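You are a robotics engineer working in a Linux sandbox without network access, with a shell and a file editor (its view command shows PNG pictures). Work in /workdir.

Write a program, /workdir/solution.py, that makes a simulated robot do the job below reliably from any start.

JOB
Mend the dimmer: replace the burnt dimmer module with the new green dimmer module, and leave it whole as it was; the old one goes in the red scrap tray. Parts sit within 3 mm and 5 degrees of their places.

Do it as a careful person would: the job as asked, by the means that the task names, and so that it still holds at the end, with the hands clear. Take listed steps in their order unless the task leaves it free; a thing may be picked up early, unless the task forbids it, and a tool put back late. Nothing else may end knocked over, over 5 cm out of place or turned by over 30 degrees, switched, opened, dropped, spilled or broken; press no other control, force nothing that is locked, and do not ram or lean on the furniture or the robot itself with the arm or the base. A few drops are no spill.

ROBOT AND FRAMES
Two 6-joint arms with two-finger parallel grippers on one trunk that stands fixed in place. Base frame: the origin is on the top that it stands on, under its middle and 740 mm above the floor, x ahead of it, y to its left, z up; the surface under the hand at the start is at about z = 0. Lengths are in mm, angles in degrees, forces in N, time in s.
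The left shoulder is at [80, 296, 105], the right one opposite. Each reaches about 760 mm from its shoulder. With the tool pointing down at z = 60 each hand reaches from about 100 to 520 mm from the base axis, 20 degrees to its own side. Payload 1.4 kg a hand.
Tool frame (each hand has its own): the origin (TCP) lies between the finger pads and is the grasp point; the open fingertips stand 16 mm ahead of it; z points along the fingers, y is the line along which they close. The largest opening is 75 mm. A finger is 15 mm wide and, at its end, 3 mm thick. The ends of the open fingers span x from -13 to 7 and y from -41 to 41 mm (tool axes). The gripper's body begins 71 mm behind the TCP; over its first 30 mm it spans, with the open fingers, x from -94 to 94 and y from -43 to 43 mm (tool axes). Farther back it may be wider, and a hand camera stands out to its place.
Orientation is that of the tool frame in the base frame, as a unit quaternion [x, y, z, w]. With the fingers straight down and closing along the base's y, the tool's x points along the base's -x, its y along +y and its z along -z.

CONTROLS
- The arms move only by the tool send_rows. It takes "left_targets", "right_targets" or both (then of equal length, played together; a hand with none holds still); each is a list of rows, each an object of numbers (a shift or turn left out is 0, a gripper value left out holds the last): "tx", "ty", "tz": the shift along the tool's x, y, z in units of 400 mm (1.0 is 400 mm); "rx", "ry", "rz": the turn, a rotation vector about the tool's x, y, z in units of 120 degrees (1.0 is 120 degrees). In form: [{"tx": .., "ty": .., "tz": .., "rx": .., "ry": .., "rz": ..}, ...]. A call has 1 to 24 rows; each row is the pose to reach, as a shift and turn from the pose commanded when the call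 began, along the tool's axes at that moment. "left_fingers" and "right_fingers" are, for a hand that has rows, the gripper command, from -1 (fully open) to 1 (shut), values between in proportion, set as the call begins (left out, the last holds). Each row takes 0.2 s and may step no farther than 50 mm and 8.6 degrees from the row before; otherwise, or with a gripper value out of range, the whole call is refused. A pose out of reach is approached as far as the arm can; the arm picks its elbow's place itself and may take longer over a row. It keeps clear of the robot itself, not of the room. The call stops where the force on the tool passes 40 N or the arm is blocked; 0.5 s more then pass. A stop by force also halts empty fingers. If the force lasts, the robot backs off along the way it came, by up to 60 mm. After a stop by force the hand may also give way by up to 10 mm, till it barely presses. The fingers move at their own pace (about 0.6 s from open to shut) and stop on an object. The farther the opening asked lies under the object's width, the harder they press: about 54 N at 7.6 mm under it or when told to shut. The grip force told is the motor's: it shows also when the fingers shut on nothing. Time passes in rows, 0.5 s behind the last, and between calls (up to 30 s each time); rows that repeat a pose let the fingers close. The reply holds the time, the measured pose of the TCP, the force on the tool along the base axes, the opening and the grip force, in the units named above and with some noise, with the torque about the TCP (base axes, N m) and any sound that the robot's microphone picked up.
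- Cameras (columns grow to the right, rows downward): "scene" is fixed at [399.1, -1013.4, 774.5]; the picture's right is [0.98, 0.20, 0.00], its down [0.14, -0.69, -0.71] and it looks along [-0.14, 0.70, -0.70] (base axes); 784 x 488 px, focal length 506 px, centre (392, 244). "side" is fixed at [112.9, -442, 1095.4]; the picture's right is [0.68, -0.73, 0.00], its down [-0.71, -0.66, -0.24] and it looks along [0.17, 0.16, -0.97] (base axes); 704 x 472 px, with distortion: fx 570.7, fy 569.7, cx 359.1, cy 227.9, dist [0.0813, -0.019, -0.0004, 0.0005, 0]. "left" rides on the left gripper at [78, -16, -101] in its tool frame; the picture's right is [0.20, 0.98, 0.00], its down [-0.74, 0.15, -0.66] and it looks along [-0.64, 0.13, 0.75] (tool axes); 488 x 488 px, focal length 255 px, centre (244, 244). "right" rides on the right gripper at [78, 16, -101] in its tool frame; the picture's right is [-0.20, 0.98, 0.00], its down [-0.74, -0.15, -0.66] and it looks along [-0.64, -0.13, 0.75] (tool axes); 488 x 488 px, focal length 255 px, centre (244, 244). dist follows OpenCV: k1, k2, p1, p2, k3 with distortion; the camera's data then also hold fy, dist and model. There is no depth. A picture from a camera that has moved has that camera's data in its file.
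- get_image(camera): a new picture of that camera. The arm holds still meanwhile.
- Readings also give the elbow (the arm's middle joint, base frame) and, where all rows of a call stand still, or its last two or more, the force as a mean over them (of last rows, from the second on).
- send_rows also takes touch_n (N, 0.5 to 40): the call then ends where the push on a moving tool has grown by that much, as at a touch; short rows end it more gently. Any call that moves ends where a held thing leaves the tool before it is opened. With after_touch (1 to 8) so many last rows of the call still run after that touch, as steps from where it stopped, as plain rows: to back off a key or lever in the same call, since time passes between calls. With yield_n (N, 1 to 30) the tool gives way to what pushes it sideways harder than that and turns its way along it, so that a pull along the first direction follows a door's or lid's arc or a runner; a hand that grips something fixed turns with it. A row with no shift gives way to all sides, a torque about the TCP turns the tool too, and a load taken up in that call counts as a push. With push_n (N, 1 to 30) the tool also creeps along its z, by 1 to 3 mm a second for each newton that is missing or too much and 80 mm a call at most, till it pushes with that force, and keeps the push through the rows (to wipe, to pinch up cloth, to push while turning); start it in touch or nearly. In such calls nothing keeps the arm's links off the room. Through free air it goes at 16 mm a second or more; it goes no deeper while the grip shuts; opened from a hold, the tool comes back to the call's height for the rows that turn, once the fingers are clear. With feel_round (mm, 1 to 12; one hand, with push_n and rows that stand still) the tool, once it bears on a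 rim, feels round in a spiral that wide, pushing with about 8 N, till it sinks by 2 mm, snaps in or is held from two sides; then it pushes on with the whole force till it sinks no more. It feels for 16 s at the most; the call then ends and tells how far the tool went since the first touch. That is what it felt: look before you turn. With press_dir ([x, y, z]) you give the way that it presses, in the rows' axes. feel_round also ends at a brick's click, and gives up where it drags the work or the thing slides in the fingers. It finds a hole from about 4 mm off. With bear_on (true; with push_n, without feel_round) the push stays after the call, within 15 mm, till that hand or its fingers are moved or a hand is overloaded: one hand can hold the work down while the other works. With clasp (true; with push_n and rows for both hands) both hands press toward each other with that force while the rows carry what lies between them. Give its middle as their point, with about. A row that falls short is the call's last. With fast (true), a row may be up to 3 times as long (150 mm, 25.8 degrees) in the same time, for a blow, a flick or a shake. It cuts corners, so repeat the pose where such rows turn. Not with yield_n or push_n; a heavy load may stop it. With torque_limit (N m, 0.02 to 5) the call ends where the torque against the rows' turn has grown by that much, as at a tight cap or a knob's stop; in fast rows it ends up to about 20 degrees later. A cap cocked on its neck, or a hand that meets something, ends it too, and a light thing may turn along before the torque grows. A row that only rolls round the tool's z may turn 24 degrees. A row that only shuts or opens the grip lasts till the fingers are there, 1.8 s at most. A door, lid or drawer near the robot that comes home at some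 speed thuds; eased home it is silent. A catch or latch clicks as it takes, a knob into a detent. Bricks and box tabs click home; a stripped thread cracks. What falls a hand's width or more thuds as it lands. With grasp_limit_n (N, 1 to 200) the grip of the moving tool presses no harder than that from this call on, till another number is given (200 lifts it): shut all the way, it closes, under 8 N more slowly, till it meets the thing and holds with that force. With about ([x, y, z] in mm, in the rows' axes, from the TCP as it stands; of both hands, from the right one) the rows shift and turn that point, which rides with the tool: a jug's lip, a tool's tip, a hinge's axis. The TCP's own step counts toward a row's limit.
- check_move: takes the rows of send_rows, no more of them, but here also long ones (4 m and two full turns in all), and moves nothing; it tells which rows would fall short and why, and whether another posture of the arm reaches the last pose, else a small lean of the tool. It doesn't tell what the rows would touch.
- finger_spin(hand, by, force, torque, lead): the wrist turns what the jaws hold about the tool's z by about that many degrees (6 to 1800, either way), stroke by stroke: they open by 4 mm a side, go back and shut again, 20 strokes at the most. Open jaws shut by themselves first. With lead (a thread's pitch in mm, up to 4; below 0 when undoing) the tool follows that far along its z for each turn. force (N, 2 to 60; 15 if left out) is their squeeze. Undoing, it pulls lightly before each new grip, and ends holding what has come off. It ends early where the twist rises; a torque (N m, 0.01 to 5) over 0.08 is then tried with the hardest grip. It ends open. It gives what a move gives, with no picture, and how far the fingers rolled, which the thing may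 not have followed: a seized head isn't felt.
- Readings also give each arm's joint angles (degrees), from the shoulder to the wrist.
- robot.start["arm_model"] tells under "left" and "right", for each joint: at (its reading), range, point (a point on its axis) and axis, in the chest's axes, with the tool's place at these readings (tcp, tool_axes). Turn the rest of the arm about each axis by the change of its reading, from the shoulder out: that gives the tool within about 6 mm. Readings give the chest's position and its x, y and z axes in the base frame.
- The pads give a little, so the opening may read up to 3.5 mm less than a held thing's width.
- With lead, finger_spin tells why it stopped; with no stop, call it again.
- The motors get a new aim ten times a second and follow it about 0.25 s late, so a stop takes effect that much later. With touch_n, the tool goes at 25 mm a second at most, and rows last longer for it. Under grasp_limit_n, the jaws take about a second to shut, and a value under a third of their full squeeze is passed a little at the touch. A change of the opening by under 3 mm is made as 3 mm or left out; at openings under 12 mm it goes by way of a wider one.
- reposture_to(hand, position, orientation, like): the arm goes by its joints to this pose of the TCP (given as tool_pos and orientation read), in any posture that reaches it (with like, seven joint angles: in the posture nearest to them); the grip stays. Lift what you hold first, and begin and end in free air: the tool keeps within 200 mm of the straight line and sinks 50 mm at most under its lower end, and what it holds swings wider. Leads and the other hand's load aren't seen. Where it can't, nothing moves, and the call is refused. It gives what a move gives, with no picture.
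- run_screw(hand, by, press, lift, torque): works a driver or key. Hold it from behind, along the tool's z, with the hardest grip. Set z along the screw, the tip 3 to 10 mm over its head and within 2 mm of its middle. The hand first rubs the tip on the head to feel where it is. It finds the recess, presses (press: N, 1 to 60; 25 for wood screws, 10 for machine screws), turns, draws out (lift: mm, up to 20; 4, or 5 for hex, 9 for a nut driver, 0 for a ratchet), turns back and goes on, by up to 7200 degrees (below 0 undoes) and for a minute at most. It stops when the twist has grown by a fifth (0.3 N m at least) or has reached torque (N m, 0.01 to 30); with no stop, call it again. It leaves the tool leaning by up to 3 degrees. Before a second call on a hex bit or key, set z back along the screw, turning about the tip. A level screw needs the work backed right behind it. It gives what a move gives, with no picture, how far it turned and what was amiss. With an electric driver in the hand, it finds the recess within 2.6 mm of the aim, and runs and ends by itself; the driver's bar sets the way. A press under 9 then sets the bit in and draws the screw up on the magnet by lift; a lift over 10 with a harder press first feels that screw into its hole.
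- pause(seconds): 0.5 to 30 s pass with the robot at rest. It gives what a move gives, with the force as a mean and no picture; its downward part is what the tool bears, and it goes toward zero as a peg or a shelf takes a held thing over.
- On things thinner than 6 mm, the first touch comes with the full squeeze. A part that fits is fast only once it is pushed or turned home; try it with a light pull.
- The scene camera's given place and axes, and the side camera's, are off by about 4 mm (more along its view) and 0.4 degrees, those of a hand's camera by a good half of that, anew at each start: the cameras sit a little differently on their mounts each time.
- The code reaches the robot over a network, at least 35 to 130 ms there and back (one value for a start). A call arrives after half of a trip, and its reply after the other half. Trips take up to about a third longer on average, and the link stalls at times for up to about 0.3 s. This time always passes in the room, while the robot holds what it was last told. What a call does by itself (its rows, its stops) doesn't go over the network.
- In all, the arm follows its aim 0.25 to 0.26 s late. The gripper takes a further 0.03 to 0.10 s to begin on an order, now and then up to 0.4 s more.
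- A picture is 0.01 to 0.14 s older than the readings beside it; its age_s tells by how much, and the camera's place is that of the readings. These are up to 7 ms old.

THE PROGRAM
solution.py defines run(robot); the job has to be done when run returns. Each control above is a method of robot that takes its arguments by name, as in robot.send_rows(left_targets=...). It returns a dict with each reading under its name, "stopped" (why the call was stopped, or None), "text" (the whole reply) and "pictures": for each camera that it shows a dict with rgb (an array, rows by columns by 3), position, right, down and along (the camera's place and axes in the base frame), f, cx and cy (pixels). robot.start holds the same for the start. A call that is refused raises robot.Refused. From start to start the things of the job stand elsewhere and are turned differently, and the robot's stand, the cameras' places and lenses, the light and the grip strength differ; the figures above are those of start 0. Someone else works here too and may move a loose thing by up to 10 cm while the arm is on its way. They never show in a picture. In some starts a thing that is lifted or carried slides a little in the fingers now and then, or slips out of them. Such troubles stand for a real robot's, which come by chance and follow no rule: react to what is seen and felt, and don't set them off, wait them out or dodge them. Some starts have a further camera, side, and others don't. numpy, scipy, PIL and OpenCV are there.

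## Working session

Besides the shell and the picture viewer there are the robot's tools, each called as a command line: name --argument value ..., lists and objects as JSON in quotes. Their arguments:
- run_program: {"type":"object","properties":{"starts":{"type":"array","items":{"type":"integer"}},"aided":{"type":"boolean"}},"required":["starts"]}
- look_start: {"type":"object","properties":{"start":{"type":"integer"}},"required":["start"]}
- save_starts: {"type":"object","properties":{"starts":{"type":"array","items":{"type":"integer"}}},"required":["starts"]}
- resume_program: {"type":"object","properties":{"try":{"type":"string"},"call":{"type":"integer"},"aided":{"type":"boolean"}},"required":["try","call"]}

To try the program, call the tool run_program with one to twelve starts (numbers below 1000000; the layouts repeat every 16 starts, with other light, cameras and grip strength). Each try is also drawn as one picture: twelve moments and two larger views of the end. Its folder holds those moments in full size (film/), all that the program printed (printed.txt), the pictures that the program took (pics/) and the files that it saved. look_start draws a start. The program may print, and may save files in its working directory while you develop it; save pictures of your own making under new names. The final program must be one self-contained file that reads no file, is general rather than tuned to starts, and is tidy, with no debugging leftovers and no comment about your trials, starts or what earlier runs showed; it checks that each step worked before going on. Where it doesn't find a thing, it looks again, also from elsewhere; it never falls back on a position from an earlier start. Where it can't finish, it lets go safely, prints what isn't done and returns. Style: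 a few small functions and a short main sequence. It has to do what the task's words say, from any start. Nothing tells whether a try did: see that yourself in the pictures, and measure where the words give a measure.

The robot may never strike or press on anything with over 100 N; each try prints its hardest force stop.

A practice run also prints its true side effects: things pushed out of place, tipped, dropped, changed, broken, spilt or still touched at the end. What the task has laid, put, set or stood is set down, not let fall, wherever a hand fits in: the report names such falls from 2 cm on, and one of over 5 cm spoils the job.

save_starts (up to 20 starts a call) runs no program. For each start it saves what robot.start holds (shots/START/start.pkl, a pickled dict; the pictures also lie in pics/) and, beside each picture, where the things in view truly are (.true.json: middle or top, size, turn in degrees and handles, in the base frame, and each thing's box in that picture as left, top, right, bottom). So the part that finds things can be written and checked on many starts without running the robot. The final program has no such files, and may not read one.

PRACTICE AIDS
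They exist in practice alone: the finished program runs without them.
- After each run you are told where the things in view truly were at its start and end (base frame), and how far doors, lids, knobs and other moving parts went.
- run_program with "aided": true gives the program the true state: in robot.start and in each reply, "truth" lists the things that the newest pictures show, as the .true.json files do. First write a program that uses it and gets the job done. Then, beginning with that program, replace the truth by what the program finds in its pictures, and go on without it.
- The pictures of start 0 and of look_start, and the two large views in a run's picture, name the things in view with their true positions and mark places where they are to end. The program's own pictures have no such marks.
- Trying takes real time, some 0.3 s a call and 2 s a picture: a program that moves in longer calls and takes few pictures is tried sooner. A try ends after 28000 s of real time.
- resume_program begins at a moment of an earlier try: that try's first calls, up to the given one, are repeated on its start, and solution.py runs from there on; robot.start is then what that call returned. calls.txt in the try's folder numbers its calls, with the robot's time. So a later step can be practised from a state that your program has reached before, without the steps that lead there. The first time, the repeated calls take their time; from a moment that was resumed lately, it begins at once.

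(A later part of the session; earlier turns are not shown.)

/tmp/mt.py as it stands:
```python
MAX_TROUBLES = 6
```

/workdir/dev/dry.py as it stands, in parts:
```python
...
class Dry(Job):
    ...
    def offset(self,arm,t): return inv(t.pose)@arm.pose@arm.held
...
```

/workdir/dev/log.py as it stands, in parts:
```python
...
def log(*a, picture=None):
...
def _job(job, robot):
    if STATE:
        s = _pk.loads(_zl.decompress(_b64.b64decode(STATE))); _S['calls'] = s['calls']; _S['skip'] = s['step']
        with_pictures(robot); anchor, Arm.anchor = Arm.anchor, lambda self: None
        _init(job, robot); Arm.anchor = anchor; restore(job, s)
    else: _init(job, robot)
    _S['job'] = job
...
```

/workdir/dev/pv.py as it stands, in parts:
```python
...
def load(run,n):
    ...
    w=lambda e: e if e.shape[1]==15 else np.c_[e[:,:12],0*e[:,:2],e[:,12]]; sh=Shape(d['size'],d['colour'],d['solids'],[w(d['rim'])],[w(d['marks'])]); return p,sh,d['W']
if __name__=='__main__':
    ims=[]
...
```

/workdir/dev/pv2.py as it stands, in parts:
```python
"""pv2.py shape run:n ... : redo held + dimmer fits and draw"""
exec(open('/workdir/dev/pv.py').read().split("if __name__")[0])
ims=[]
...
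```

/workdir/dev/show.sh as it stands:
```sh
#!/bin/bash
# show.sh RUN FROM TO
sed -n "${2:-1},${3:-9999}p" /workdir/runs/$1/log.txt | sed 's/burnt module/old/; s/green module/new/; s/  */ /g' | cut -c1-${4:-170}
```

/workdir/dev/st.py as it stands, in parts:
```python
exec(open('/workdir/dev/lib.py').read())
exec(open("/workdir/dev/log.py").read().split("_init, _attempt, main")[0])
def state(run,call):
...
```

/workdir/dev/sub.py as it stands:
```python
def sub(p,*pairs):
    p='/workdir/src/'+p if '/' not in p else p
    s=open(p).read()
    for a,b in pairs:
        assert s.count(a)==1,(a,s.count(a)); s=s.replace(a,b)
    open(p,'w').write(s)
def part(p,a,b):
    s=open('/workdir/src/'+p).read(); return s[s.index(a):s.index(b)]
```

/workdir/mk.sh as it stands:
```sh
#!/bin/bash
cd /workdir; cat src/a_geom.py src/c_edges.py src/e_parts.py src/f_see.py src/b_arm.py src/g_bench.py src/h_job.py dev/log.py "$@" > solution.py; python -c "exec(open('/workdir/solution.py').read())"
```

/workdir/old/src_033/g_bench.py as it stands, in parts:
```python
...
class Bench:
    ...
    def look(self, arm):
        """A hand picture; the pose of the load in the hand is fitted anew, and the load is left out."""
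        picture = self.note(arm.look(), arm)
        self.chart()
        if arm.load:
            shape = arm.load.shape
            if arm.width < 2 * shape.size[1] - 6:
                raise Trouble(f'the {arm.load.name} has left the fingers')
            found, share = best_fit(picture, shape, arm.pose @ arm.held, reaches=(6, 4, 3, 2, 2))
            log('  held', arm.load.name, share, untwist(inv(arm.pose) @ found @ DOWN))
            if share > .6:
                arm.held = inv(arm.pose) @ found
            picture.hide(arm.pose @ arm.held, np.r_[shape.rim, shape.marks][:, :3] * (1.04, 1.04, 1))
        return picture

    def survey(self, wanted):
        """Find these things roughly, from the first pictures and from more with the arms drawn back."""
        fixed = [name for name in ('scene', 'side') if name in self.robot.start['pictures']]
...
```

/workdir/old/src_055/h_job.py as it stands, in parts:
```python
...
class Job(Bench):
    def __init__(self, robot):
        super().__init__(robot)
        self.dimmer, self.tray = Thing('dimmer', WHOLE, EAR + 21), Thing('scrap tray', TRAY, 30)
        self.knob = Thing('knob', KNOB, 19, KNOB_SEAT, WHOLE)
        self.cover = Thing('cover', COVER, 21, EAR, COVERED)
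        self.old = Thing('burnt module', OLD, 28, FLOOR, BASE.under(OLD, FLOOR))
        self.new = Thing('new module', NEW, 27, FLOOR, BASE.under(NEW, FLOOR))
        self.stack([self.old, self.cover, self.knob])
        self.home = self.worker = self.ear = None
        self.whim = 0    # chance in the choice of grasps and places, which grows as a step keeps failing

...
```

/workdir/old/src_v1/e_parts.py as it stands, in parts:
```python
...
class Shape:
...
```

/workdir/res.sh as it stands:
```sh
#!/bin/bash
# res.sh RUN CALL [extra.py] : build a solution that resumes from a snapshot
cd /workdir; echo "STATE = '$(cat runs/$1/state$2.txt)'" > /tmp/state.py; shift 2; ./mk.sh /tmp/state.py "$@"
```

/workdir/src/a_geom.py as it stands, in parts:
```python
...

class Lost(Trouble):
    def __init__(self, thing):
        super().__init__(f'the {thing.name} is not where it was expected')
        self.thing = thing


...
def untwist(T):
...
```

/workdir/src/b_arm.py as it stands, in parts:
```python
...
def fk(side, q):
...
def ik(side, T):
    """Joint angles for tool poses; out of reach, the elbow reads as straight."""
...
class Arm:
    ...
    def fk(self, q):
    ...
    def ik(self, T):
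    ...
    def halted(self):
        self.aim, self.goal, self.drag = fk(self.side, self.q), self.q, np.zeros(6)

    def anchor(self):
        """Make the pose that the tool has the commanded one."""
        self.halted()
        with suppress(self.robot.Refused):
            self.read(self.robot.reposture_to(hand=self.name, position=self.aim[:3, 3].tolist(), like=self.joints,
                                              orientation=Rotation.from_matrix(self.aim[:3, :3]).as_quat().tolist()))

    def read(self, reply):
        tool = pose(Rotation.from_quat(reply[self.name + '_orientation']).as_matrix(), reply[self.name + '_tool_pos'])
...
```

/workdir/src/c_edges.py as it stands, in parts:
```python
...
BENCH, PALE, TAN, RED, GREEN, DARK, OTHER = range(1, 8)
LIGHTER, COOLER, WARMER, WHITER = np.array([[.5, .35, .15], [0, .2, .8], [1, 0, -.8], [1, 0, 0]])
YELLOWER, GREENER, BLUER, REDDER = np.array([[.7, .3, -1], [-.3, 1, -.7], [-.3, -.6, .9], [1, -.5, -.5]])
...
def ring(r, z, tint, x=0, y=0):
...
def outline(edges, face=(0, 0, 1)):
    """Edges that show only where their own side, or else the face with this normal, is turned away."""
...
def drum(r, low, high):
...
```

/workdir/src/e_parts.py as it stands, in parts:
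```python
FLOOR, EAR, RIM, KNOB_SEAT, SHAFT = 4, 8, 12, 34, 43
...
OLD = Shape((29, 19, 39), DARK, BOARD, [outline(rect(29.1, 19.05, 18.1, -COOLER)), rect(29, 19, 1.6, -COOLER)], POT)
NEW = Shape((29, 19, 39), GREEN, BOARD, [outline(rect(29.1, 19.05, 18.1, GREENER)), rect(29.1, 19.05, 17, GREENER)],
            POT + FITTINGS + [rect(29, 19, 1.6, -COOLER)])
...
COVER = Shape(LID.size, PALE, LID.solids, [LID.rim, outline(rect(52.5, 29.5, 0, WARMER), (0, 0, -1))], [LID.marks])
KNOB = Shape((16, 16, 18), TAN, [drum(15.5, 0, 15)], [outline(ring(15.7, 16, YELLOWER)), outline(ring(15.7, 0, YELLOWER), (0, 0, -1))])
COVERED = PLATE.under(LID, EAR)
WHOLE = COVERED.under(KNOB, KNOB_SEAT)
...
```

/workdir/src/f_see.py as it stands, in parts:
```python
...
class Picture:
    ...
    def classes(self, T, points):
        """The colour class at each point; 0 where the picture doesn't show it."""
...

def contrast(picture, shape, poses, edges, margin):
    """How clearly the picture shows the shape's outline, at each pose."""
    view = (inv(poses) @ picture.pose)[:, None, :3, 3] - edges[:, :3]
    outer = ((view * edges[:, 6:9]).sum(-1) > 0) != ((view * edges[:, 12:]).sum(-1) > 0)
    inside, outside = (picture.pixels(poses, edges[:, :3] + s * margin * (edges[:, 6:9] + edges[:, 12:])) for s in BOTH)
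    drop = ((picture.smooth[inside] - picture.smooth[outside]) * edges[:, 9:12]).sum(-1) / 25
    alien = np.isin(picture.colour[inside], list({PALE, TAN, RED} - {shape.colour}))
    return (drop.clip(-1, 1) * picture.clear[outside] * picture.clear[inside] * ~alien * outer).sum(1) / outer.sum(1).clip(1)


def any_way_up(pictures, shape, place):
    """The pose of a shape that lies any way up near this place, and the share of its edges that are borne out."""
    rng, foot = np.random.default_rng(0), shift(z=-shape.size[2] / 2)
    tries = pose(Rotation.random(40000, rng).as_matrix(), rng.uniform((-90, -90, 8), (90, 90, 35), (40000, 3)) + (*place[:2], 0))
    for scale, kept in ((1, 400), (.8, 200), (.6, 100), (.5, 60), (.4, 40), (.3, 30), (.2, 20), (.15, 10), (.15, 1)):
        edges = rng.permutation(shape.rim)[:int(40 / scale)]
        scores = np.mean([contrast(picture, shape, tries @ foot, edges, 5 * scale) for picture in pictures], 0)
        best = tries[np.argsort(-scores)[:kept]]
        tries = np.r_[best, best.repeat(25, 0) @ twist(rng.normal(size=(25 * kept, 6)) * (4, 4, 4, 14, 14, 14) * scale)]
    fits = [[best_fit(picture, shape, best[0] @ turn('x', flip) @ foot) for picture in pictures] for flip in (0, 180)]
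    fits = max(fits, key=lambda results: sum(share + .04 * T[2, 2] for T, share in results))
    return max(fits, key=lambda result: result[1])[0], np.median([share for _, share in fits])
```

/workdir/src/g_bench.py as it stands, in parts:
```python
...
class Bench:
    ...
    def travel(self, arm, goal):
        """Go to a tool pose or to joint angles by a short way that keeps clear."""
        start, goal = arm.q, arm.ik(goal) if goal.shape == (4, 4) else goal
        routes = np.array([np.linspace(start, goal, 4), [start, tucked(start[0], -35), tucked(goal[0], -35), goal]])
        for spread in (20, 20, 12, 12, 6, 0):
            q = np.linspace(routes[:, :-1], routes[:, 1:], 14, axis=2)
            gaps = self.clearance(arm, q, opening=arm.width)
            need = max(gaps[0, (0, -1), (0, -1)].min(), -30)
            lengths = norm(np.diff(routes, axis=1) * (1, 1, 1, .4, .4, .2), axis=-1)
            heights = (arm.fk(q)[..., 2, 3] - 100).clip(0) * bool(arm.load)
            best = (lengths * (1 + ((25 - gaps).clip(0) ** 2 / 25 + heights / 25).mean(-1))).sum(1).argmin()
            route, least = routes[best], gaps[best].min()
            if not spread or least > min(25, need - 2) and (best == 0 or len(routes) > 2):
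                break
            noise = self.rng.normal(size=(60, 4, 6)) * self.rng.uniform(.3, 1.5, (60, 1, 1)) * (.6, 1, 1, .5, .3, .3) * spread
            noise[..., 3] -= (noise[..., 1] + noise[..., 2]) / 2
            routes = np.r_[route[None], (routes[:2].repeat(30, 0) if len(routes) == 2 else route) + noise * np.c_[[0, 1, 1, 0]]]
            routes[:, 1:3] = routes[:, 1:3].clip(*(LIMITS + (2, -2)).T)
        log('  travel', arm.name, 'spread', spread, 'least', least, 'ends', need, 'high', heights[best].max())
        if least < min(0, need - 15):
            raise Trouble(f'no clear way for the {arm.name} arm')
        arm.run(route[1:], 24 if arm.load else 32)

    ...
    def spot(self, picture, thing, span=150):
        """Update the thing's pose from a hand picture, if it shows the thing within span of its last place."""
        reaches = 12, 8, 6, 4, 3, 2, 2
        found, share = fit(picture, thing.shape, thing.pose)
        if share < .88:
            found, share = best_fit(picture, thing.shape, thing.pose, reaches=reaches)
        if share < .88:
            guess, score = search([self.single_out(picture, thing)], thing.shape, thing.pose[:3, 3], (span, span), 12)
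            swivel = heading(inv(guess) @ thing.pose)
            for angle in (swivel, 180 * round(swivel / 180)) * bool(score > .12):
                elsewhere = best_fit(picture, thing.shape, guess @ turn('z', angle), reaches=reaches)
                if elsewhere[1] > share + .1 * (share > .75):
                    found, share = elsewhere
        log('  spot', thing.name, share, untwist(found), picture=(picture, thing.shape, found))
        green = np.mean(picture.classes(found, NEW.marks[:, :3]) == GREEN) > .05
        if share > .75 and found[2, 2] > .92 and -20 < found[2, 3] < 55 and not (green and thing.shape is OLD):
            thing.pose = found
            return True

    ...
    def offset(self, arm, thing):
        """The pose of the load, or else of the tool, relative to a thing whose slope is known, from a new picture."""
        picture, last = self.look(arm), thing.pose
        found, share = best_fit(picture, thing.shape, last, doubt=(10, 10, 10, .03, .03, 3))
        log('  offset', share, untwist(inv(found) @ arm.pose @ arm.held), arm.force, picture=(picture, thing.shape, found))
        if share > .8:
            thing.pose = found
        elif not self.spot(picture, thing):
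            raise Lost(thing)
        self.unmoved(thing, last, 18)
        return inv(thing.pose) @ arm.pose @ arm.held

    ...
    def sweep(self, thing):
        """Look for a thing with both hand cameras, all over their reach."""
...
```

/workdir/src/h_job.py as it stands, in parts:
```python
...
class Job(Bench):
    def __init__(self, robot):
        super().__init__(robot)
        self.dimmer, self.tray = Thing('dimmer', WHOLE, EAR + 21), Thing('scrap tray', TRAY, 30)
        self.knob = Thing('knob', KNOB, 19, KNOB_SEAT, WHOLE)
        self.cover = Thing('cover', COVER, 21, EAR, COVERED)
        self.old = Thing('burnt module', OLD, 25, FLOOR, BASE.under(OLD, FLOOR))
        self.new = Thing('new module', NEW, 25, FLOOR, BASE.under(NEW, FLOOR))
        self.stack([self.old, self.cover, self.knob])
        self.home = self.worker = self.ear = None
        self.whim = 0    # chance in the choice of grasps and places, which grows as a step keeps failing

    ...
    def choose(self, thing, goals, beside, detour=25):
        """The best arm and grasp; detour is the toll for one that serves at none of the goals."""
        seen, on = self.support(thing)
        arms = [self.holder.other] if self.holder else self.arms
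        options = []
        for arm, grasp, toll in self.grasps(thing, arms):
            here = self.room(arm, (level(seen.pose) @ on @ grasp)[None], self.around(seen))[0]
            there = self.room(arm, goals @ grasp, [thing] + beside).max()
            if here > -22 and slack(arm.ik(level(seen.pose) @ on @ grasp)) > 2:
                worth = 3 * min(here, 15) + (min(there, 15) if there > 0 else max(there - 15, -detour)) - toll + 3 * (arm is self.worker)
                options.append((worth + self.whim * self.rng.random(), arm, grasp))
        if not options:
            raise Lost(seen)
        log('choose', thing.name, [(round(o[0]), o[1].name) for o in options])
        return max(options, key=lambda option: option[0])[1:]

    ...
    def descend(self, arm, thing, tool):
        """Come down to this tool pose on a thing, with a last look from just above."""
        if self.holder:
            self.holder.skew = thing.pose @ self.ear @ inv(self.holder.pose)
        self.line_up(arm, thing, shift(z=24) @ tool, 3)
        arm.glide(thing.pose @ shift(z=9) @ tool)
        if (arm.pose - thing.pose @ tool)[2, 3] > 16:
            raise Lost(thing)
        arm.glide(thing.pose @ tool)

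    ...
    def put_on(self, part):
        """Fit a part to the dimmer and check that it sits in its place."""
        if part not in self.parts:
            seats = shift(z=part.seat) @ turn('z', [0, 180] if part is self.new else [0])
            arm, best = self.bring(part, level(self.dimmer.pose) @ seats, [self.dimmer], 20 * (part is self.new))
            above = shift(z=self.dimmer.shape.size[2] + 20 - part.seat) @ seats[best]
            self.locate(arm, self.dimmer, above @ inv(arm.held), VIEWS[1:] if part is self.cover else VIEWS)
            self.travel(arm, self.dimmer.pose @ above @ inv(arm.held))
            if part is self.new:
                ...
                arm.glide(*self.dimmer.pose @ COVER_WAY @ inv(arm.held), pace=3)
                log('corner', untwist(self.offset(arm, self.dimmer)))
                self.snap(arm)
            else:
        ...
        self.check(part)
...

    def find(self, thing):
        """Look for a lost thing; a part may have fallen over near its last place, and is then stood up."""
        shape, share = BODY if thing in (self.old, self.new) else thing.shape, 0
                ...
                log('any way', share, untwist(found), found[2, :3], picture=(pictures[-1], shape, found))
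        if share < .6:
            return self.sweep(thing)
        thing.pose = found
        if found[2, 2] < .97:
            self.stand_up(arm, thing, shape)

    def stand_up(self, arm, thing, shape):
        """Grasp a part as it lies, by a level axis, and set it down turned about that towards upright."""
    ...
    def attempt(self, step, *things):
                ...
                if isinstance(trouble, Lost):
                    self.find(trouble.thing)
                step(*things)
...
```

```bash
cd /workdir; cat > /tmp/ed.py <<'EOF'
exec(open('/workdir/dev/sub.py').read())
sub('h_job.py', ("OLD, 25, FLOOR", "OLD, 28, FLOOR"), ("NEW, 25, FLOOR", "NEW, 27, FLOOR"),
("[2, 3] > 16:\n            raise Lost(thing)\n", "[2, 3] > 16:\n            raise Lost(thing, far=False)\n"),
("> 4:\n            raise Lost(seen)\n", "> 4:\n            raise Lost(seen, far=False)\n"),
("    def find(self, thing):\n", "    def find(self, thing, far):\n"),
("self.find(trouble.thing)", "self.find(trouble.thing, trouble.far)"),
('''        if share < .6:
            return self.sweep(thing)
        thing.pose = found
        if found[2, 2] < .97:
            self.stand_up(arm, thing, shape)
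''', '''        if share > .6:
            thing.pose = found
            if found[2, 2] < .97:
                self.stand_up(arm, thing, shape)
        elif far:
            self.sweep(thing)
'''))
sub('a_geom.py', ('''class Lost(Trouble):
    def __init__(self, thing):
        super().__init__(f'the {thing.name} is not where it was expected')
        self.thing = thing
''', '''class Lost(Trouble):
    def __init__(self, thing, far=True):
        super().__init__(f"the {thing.name} {'is not to be seen' if far else 'does not lie as expected'}")
        self.thing, self.far = thing, far
'''))
sub('g_bench.py', ("        elif not self.spot(picture, thing):\n            raise Lost(thing)\n", "        elif not self.spot(picture, thing):\n            raise Lost(thing, far=False)\n"),
('''        green = np.mean(picture.classes(found, NEW.marks[:, :3]) == GREEN) > .05
        if share > .75 and found[2, 2] > .92 and -20 < found[2, 3] < 55 and not (green and thing.shape is OLD):
''', '''        if share > .75 and found[2, 2] > .92 and -20 < found[2, 3] < 55 and not mistaken(picture, thing.shape, found):
'''),
('''        start, goal = arm.q, arm.ik(goal)''', '''        if arm.adrift:
            arm.anchor()
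        start, goal = arm.q, arm.ik(goal)'''))
sub('b_arm.py', ('''        self.aim, self.goal, self.drag = fk(self.side, self.q), self.q, np.zeros(6)
''', '''        """After a stop, the commanded pose is only roughly the one that is read."""
        self.aim, self.goal, self.drag, self.adrift = fk(self.side, self.q), self.q, np.zeros(6), True
'''), ('''as_quat().tolist()))
''', '''as_quat().tolist()))
        self.adrift = False
'''))
sub('f_see.py', ("def contrast(", '''def mistaken(picture, shape, T):
    """Whether the green module is taken for the burnt one, or the knob's bored side for its top."""
    if shape is KNOB and (inv(T) @ picture.pose)[2, 3] > 40:
        return np.mean(picture.classes(T, ring(1.5, 17, WHITER)[:, :3]) == DARK) > .3
    return shape is OLD and np.mean(picture.classes(T, NEW.marks[:, :3]) == GREEN) > .05


def contrast('''),
("sum(share + .04 * T[2, 2] for T, share in results))", "sum(share + .04 * T[2, 2] - mistaken(picture, shape, T)\n                                             for (T, share), picture in zip(results, pictures)))"))
sub('e_parts.py', ("KNOB = Shape((16, 16, 18), TAN, [drum(15.5, 0, 15)], [outline(ring(15.7, 16, YELLOWER)), outline(ring(15.7, 0, YELLOWER), (0, 0, -1))])",
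"KNOB = Shape((16, 16, 18), TAN, [drum(15.5, 0, 15)],\n             [outline(ring(15.7, 16, YELLOWER)), outline(ring(15.7, 0, YELLOWER), (0, 0, -1))], [ring(3.2, 0, -LIGHTER)])"))
EOF
python /tmp/ed.py; cat > /tmp/t3.py <<'EOF'
import sys; sys.argv=['x']
src=open('/workdir/dev/pv.py').read().replace("if __name__=='__main__':","if 0:"); exec(src)
import collections
res=collections.Counter()
for f in sorted(glob.glob('runs/05[159]_start*/log.txt')):
    run=f.split('/')[1]
    for m in re.finditer(r'spot (knob|burnt module) ([\d.]+) .*\[p(\d+)\]',open(f).read()):
        if float(m[2])>.75:
            p,sh,W=load(run,m[3]); shape=KNOB if m[1]=='knob' else OLD
            r=mistaken(p,shape,W); res[m[1],bool(r)]+=1
            if r: print(run,m[0][:50],m[3])
print(res)
EOF
python /tmp/t3.py; ./res.sh 059_start402 180 /tmp/mt.py
```

```text
055_start401 spot burnt module 0.9 [ 228.26  -46.73   -3.82   - 21
055_start401 spot burnt module 0.83 [ 220.6   -44.21   -7.46    24
055_start401 spot burnt module 0.76 [ 226.52  -47.26   -8.26    31
055_start401 spot burnt module 0.81 [ 225.61  -33.5   -10.93    41
055_start401 spot burnt module 0.85 [ 226.13  -39.71    7.07    43
055_start401 spot burnt module 0.79 [ 227.82  -38.44    6.17    45
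055_start405 spot burnt module 0.83 [ 349.08 -520.72    4.53    31
055_start405 spot burnt module 0.89 [ 355.28 -529.26   -3.34    40
055_start405 spot burnt module 0.76 [ 351.52 -528.66   -0.17    50
059_start402 spot knob 1.0 [ 398.58  211.21    3.28   -0.28     33
059_start402 spot knob 0.96 [ 398.08  206.98    2.9    -0.29    34
059_start402 spot knob 1.0 [357.93 272.39   3.38   0.03   0.45  89
059_start402 spot knob 0.96 [356.65 272.73   3.56   0.22   0.2  173
059_start409 spot knob 0.98 [292.03  18.82   4.83   0.28  -0.32 40
059_start409 spot knob 0.96 [290.82  15.64   4.03  -0.06  -0.57 41
059_start409 spot knob 0.92 [ 269.33   29.3     1.45   -0.78    122
059_start409 spot knob 0.91 [ 269.7    31.63    2.28    0.38    215
Counter({('knob', False): 31, ('burnt module', True): 9, ('knob', True): 8, ('burnt module', False): 2})
```

resume_program --try "059_start402" --call 180 --aided true

```text
start 402: the program crashed; ended at 360 s after 3 calls; force stops 0; side effects: none; picture: runs/060_start402/film.png
truly, at the start (base frame, mm): dimmer base middle [284.0, 252.0, 6.0], turned -55.0 degrees; green dimmer module middle [100.0, 54.0, 20.0], turned 103.0 degrees; dimmer cover middle [284.0, 252.0, 21.0], turned -55.0 degrees; dimmer knob middle [284.0, 252.0, 43.0], turned -55.0 degrees; red scrap tray top [503.0, 394.0, 4.0], turned -135.0 degrees; scrap tray middle [503.0, 394.0, 15.0], turned -135.0 degrees; leaflet middle [550.0, -26.0, 133.0], turned -150.0 degrees; bench bin middle [274.0, -458.0, 30.0], turned -133.0 degrees
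truly, at the end (base frame, mm): dimmer base middle [250.0, 209.0, 6.0], turned -61.0 degrees; green dimmer module middle [250.0, 209.0, 24.0], turned 119.0 degrees; dimmer cover middle [250.0, 209.0, 21.0], turned -61.0 degrees; dimmer knob middle [399.0, 206.0, 9.0], turned -145.0 degrees; burnt dimmer module middle [494.0, 385.0, 24.0], turned -104.0 degrees; red scrap tray top [503.0, 394.0, 4.0], turned -135.0 degrees; bench bin middle [274.0, -458.0, 30.0], turned -133.0 degrees; scrap tray middle [503.0, 394.0, 15.0], turned -135.0 degrees; leaflet middle [550.0, -26.0, 133.0], turned -150.0 degrees
calls 183 clock 359.8
Traceback (most recent call last):
  File "solution.py", line 1426, in run
    with _cl.redirect_stdout(buf): main(Spy(robot))
                                   ~~~~^^^^^^^^^^^^
  File "solution.py", line 1340, in run
    while steps and (log('STEP', steps[0][0]) or job.attempt(*steps[0][1:])):
                                                 ~~~~~~~~~~~^^^^^^^^^^^^^^^
  File "solution.py", line 1421, in _att
    return _attempt(job, *a)
  File "solution.py", line 1309, in attempt
    step(*things)
    ~~~~^^^^^^^^^
  File "solution.py", line 1197, in put_on
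    arm, best = self.bring(part, level(self.dimmer.pose) @ seats, [self.dimmer], 20 * (part is self.new))
                ~~~~~~~~~~^^^^^^^^^^^^^^^^^^^^^^^^^^^^^^^^^^^^^^^^^^^^^^^^^^^^^^^^^^^^^^^^^^^^^^^^^^^^^^^
  File "solution.py", line 1134, in bring
    arm = self.carrier(thing) or self.take(thing, goals, beside, detour)
                                 ~~~~~~~~~^^^^^^^^^^^^^^^^^^^^^^^^^^^^^^
  File "solution.py", line 1049, in take
    self.locate(arm, seen, HOVER @ on @ grasp)
    ~~~~~~~~~~~^^^^^^^^^^^^^^^^^^^^^^^^^^^^^^^
  File "solution.py", line 804, in locate
    for picture in self.views(arm, thing, tool, offsets):
                   ~~~~~~~~~~^^^^^^^^^^^^^^^^^^^^^^^^^^^
  File "solution.py", line 798, in views
    self.travel(arm, q)
    ~~~~~~~~~~~^^^^^^^^
  File "solution.py", line 717, in travel
    if arm.adrift:
       ^^^^^^^^^^
AttributeError: 'Arm' object has no attribute 'adrift'
```

```bash
cd /workdir; python - <<'EOF'
exec(open('/workdir/dev/sub.py').read())
sub('/workdir/dev/log.py', ("Arm.anchor, lambda self: None", "Arm.anchor, lambda self: setattr(self, 'adrift', True)"))
EOF
./res.sh 059_start402 180 /tmp/mt.py
```

```text
(no output)
```

resume_program --try "059_start402" --call 180 --aided true

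```text
start 402: the program ran to its end; ended at 608 s after 136 calls; force stops 0; side effects: none; picture: runs/061_start402/film.png
truly, at the start (base frame, mm): dimmer base middle [284.0, 252.0, 6.0], turned -55.0 degrees; green dimmer module middle [100.0, 54.0, 20.0], turned 103.0 degrees; dimmer cover middle [284.0, 252.0, 21.0], turned -55.0 degrees; dimmer knob middle [284.0, 252.0, 43.0], turned -55.0 degrees; red scrap tray top [503.0, 394.0, 4.0], turned -135.0 degrees; scrap tray middle [503.0, 394.0, 15.0], turned -135.0 degrees; leaflet middle [550.0, -26.0, 133.0], turned -150.0 degrees; bench bin middle [274.0, -458.0, 30.0], turned -133.0 degrees
truly, at the end (base frame, mm): dimmer base middle [283.0, 250.0, 6.0], turned -55.0 degrees; dimmer cover middle [283.0, 250.0, 21.0], turned -55.0 degrees; dimmer knob middle [283.0, 250.0, 43.0], turned 115.0 degrees; burnt dimmer module middle [494.0, 385.0, 24.0], turned -104.0 degrees; red scrap tray top [503.0, 394.0, 4.0], turned -135.0 degrees; bench bin middle [274.0, -458.0, 30.0], turned -133.0 degrees; scrap tray middle [503.0, 394.0, 15.0], turned -135.0 degrees; leaflet middle [550.0, -26.0, 133.0], turned -150.0 degrees
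L33 fit the knob | trouble: the knob is not to be seen
L77 fit the knob | trouble: the knob does not lie as expected
calls 316 clock 607.7
```

```bash
cd /workdir; dev/show.sh 061_start402 33 110 170 | sed "s/true: .*| \(knob [^|]*\).*/true: \1/" | grep -v "travel\|lower" | uniq | head -70
```

```text
trouble: the knob is not to be seen
 at call 200
 true: knob [399 206 9] y-145 t180 
choose knob [(63, 'left'), (63, 'left'), (24, 'left'), (43, 'left'), (28, 'left'), (-27, 'left'), (-89, 'right'), (-123, 'right')] 
any way 0.89 [ 398. 207.44 18.68 -127.22 116.01 7.53] [-0.15 -0.04 -0.99] [p8]
 true: knob [399 206 9] y-145 t180 
stand up 0 171.13 35 75.0 0.9 [-1.53 -0.98 1.05] [p9]
 true: knob [399 206 9] y-145 t180 
 width 30.2 [-2.75 1.95 1.08 -0.22 0.72 0.24] 
park knob 67.72 34.82 [420. 180. 0. 0. 0. 60.] 
choose knob [(63, 'left'), (23, 'left'), (43, 'left'), (3, 'left'), (28, 'left'), (-56, 'left'), (-19, 'left'), (-89, 'right'), (-62, 'right')] 
 spot knob 0.45 [421.15 173.3 9.67 0.47 0.34 59.37] [p10]
 true: knob [425 177 16] y151 t90 
 spot knob 0.47 [421.56 182.88 -3.48 0.83 -0.27 59.37] [p11]
 true: knob [425 177 16] y151 t90 
 spot knob 0.45 [428.89 180.88 -6.13 0.77 -0.27 59.37] [p12]
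 true: knob [425 177 16] y151 t90 
 spot knob 0.38 [413.31 175.84 -43.44 0.11 -0.15 59.37] [p13]
 true: knob [425 177 16] y151 t90 
 spot knob 0.49 [424.43 176.77 -3.31 0.62 -0.44 59.37] [p14]
 true: knob [425 177 16] y151 t90 
 spot knob 0.33 [425.25 180.04 2.8 -0.06 -0.79 59.36] [p15]
 true: knob [425 177 16] y151 t90 
 spot knob 0.82 [421.09 175.99 7.33 0.74 -0.61 59.37] [p16]
 true: knob [425 177 16] y151 t90 
 offset 0.57 [ -2.22 1.59 44.72 0.04 -179.93 -0.58] [ 0.9 -1. 1.1] [p17]
 true: knob [425 177 16] y151 t90 
 spot knob 0.59 [424.2 178.99 1.76 -0.34 -0.07 59.37] [p18]
 true: knob [425 177 16] y151 t90 
trouble: the knob does not lie as expected
 at call 241
 true: knob [425 177 16] y151 t90 
choose knob [(69, 'left'), (75, 'left'), (53, 'left'), (49, 'left'), (33, 'left'), (-43, 'left'), (-9, 'left'), (16, 'right'), (-21, 'right')] 
any way 1.0 [420.04 171.05 18.07 -71.15 54.92 12.09] [-0.71 -0.7 0.01] [p19]
 true: knob [425 177 16] y151 t90 
stand up 90 89.66 21 61.0 0.85 [-3.26 0.14 -5.02] [p20]
 true: knob [425 177 16] y151 t90 
 width 30.9 [ 0.23 2.29 -1.24 0.13 0.57 0.28] 
park knob 69.31 32.62 [420. 180. 0. 0. 0. -30.] 
choose knob [(71, 'left'), (43, 'left'), (0, 'left'), (-40, 'left')] 
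 spot knob 1.0 [413.87 178.39 0.16 -0.03 0.65 -30.12] [p21]
 true: knob [418 176 9] y139 t0 
 offset 1.0 [ -1.64 0.22 42.57 0.07 -179.71 -0.07] [-0.1 -0.3 1. ] [p22]
 true: knob [418 176 9] y139 t0 
 miss [-1.64 -0.22 -0.43 0.04 -0.29 0.05] 
take knob left 30.6 [ 0.33 1.38 -0.1 -0.45 -0.04 -0.59] 
 held knob 0.99 [-0.35 -0.12 19.29] [ 0.05 -0.12 -0.2 0.1 0.36 0. ] 
 held knob 1.0 [-1.13 0.15 20.62] [ 0.79 0.29 -1.33 0.07 -0.09 0. ] 
 spot dimmer 0.99 [247.05 209.7 -0.39 -0.7 0.12 -60.49] [p23]
 true: knob [251 212 59] y109 t1 
 learn left 0.28 [ 1.63 -1.84 -0.39 -0.64 -0.23 -0.31] [-1.16 0.42 0. 0.5 3.04 0.09] 
 held knob 1.0 [-0.97 0.11 20.37] [-0.16 -0.05 0.25 -0.01 -0.16 0. ] 
```

```bash
cd /workdir; python - <<'EOF'
exec(open('/workdir/dev/sub.py').read())
sub('h_job.py', ("                log('corner', untwist(self.offset(arm, self.dimmer)))\n", ""))
EOF
cat dev/dry.py; grep -h "^tray" runs/05[0-9]_*/log.txt | awk '{print $2}' | sort -n | uniq -c | head -20; ./mk.sh /tmp/mt.py
```

```text
"""Kinematic dry run of the planning, with true places."""
exec(open('/workdir/dev/lib.py').read())
import sys
V='-v' in sys.argv
def log(*a,picture=None):
    if a[0]=='  travel': J.high=max(getattr(J,'high',0),a[-1])
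    if V or a[0] in ('station','park','choose'): print('   ',*[round(x,2) if isinstance(x,float) else x for x in a])
class Fake:
    class Refused(Exception): pass
    def __init__(s,n):
        s.start=pickle.load(open(f'/workdir/shots/{n}/start.pkl','rb')); s.rows=0
    def reposture_to(s,**k): return s.start
def send(self,rows,**o):
    self.robot.rows+=len(rows)+3
    T=fk(self.side,self.goal)
    if self.load and (T@self.held)[2,3]<0: T=shift(z=-(T@self.held)[2,3])@T
    self.aim=T; self.q=ik(self.side,T)
    if not o:
        q=np.array(rows); g=gap(self.balls(q,self.width),self.other.balls(self.other.q,self.other.width)).min()
        h=gap(self.balls(q,self.width),(POSTS[:,:3],POSTS[:,3])).min()
        l=(outside(J.things[0],self.balls(q,self.width)[0])-self.balls(q,self.width)[1]).min()
        J.least=np.minimum(J.least,[g,h,l])
        if min(g,h,l)<0:
            import traceback; print('   HIT',self.name,np.round([g,h,l]),[f.name for f in traceback.extract_stack()][3:-1],T[:3,3])
Arm.send=send
def grip(self,opening):
    self.width=opening
    if opening==0 and J.want is not None: self.width=2*J.want.shape.size[1]-1
Arm.grip=grip
Arm.press=lambda self,f:None
Arm.learn=lambda self,seen,known:seen
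class Pic:
    def classes(s,T,p): return np.full(len(p),DARK)
class Dry(Job):
    want=None; least=np.full(3,999.)
    def survey(self,wanted):
        t=truth(self.n)
        for c in ('scene','side')[:1 if '-noside' in sys.argv else 2]: self.note(Picture(self.robot.start['pictures'][c]))
        for a in self.arms: self.note(a.picture,a)
        leaf=self.leaflet; leaf.pose=t['leaflet']; self.things=[leaf]; self.chart()
        for a in self.arms: g0=self.clearance(a,a.q); self.rest(a)
        self.tray.pose,self.dimmer.pose,self.new.pose=t['scrap tray'],t['dimmer base'],t['green dimmer module']
        self.things+=wanted
        for k in S:
            if k%16==self.n%16 and k!=self.n and '-noside' not in sys.argv:
                q=[a.q for a in self.arms]; d=pickle.load(open(f'/workdir/shots/{k}/start.pkl','rb'))
                for a in self.arms: a.read(d)
                self.note(Picture(d['pictures']['scene']))
                for a,qq in zip(self.arms,q): a.q=qq
                break
        self.chart()
    def look(self,arm):
        arm.picture=Pic(); return Pic()
    def spot(self,p,t,span=0): return True
    def take(self,thing,*a):
        self.want=thing; r=super().take(thing,*a); self.want=None; return r
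    def pull(self,arm,thing): arm.glide(shift(z=10)@arm.pose)
    def offset(self,arm,t): return inv(t.pose)@arm.pose@arm.held
    def snap(self,arm): pass
    def check(self,part): pass
    def insert(self,arm,way,*a):
        arm.settle(self.dimmer.pose@way[0]@inv(arm.held)); arm.glide(*(self.dimmer.pose@T@inv(arm.held) for T in way[1:]),pace=3)
def mk(robot):
    global J
    J=Dry(robot); J.n=n; return J
Job0=Job
for n in [int(a) for a in sys.argv[1:] if a.isdigit()] or range(16):
    print('== layout',n); t0=time.time(); r=Fake(n); Job=mk; run(r); Job=Job0
    print('   rows',r.rows,'sim s',r.rows*.2,'cpu',round(time.time()-t0,1),'least arm/post/leaflet',J.least,'high',round(J.high))
      2 0.0
      1 0.19
      7 0.2
     27 0.21
     13 0.22
      6 0.23
      3 0.24
      1 0.26
```

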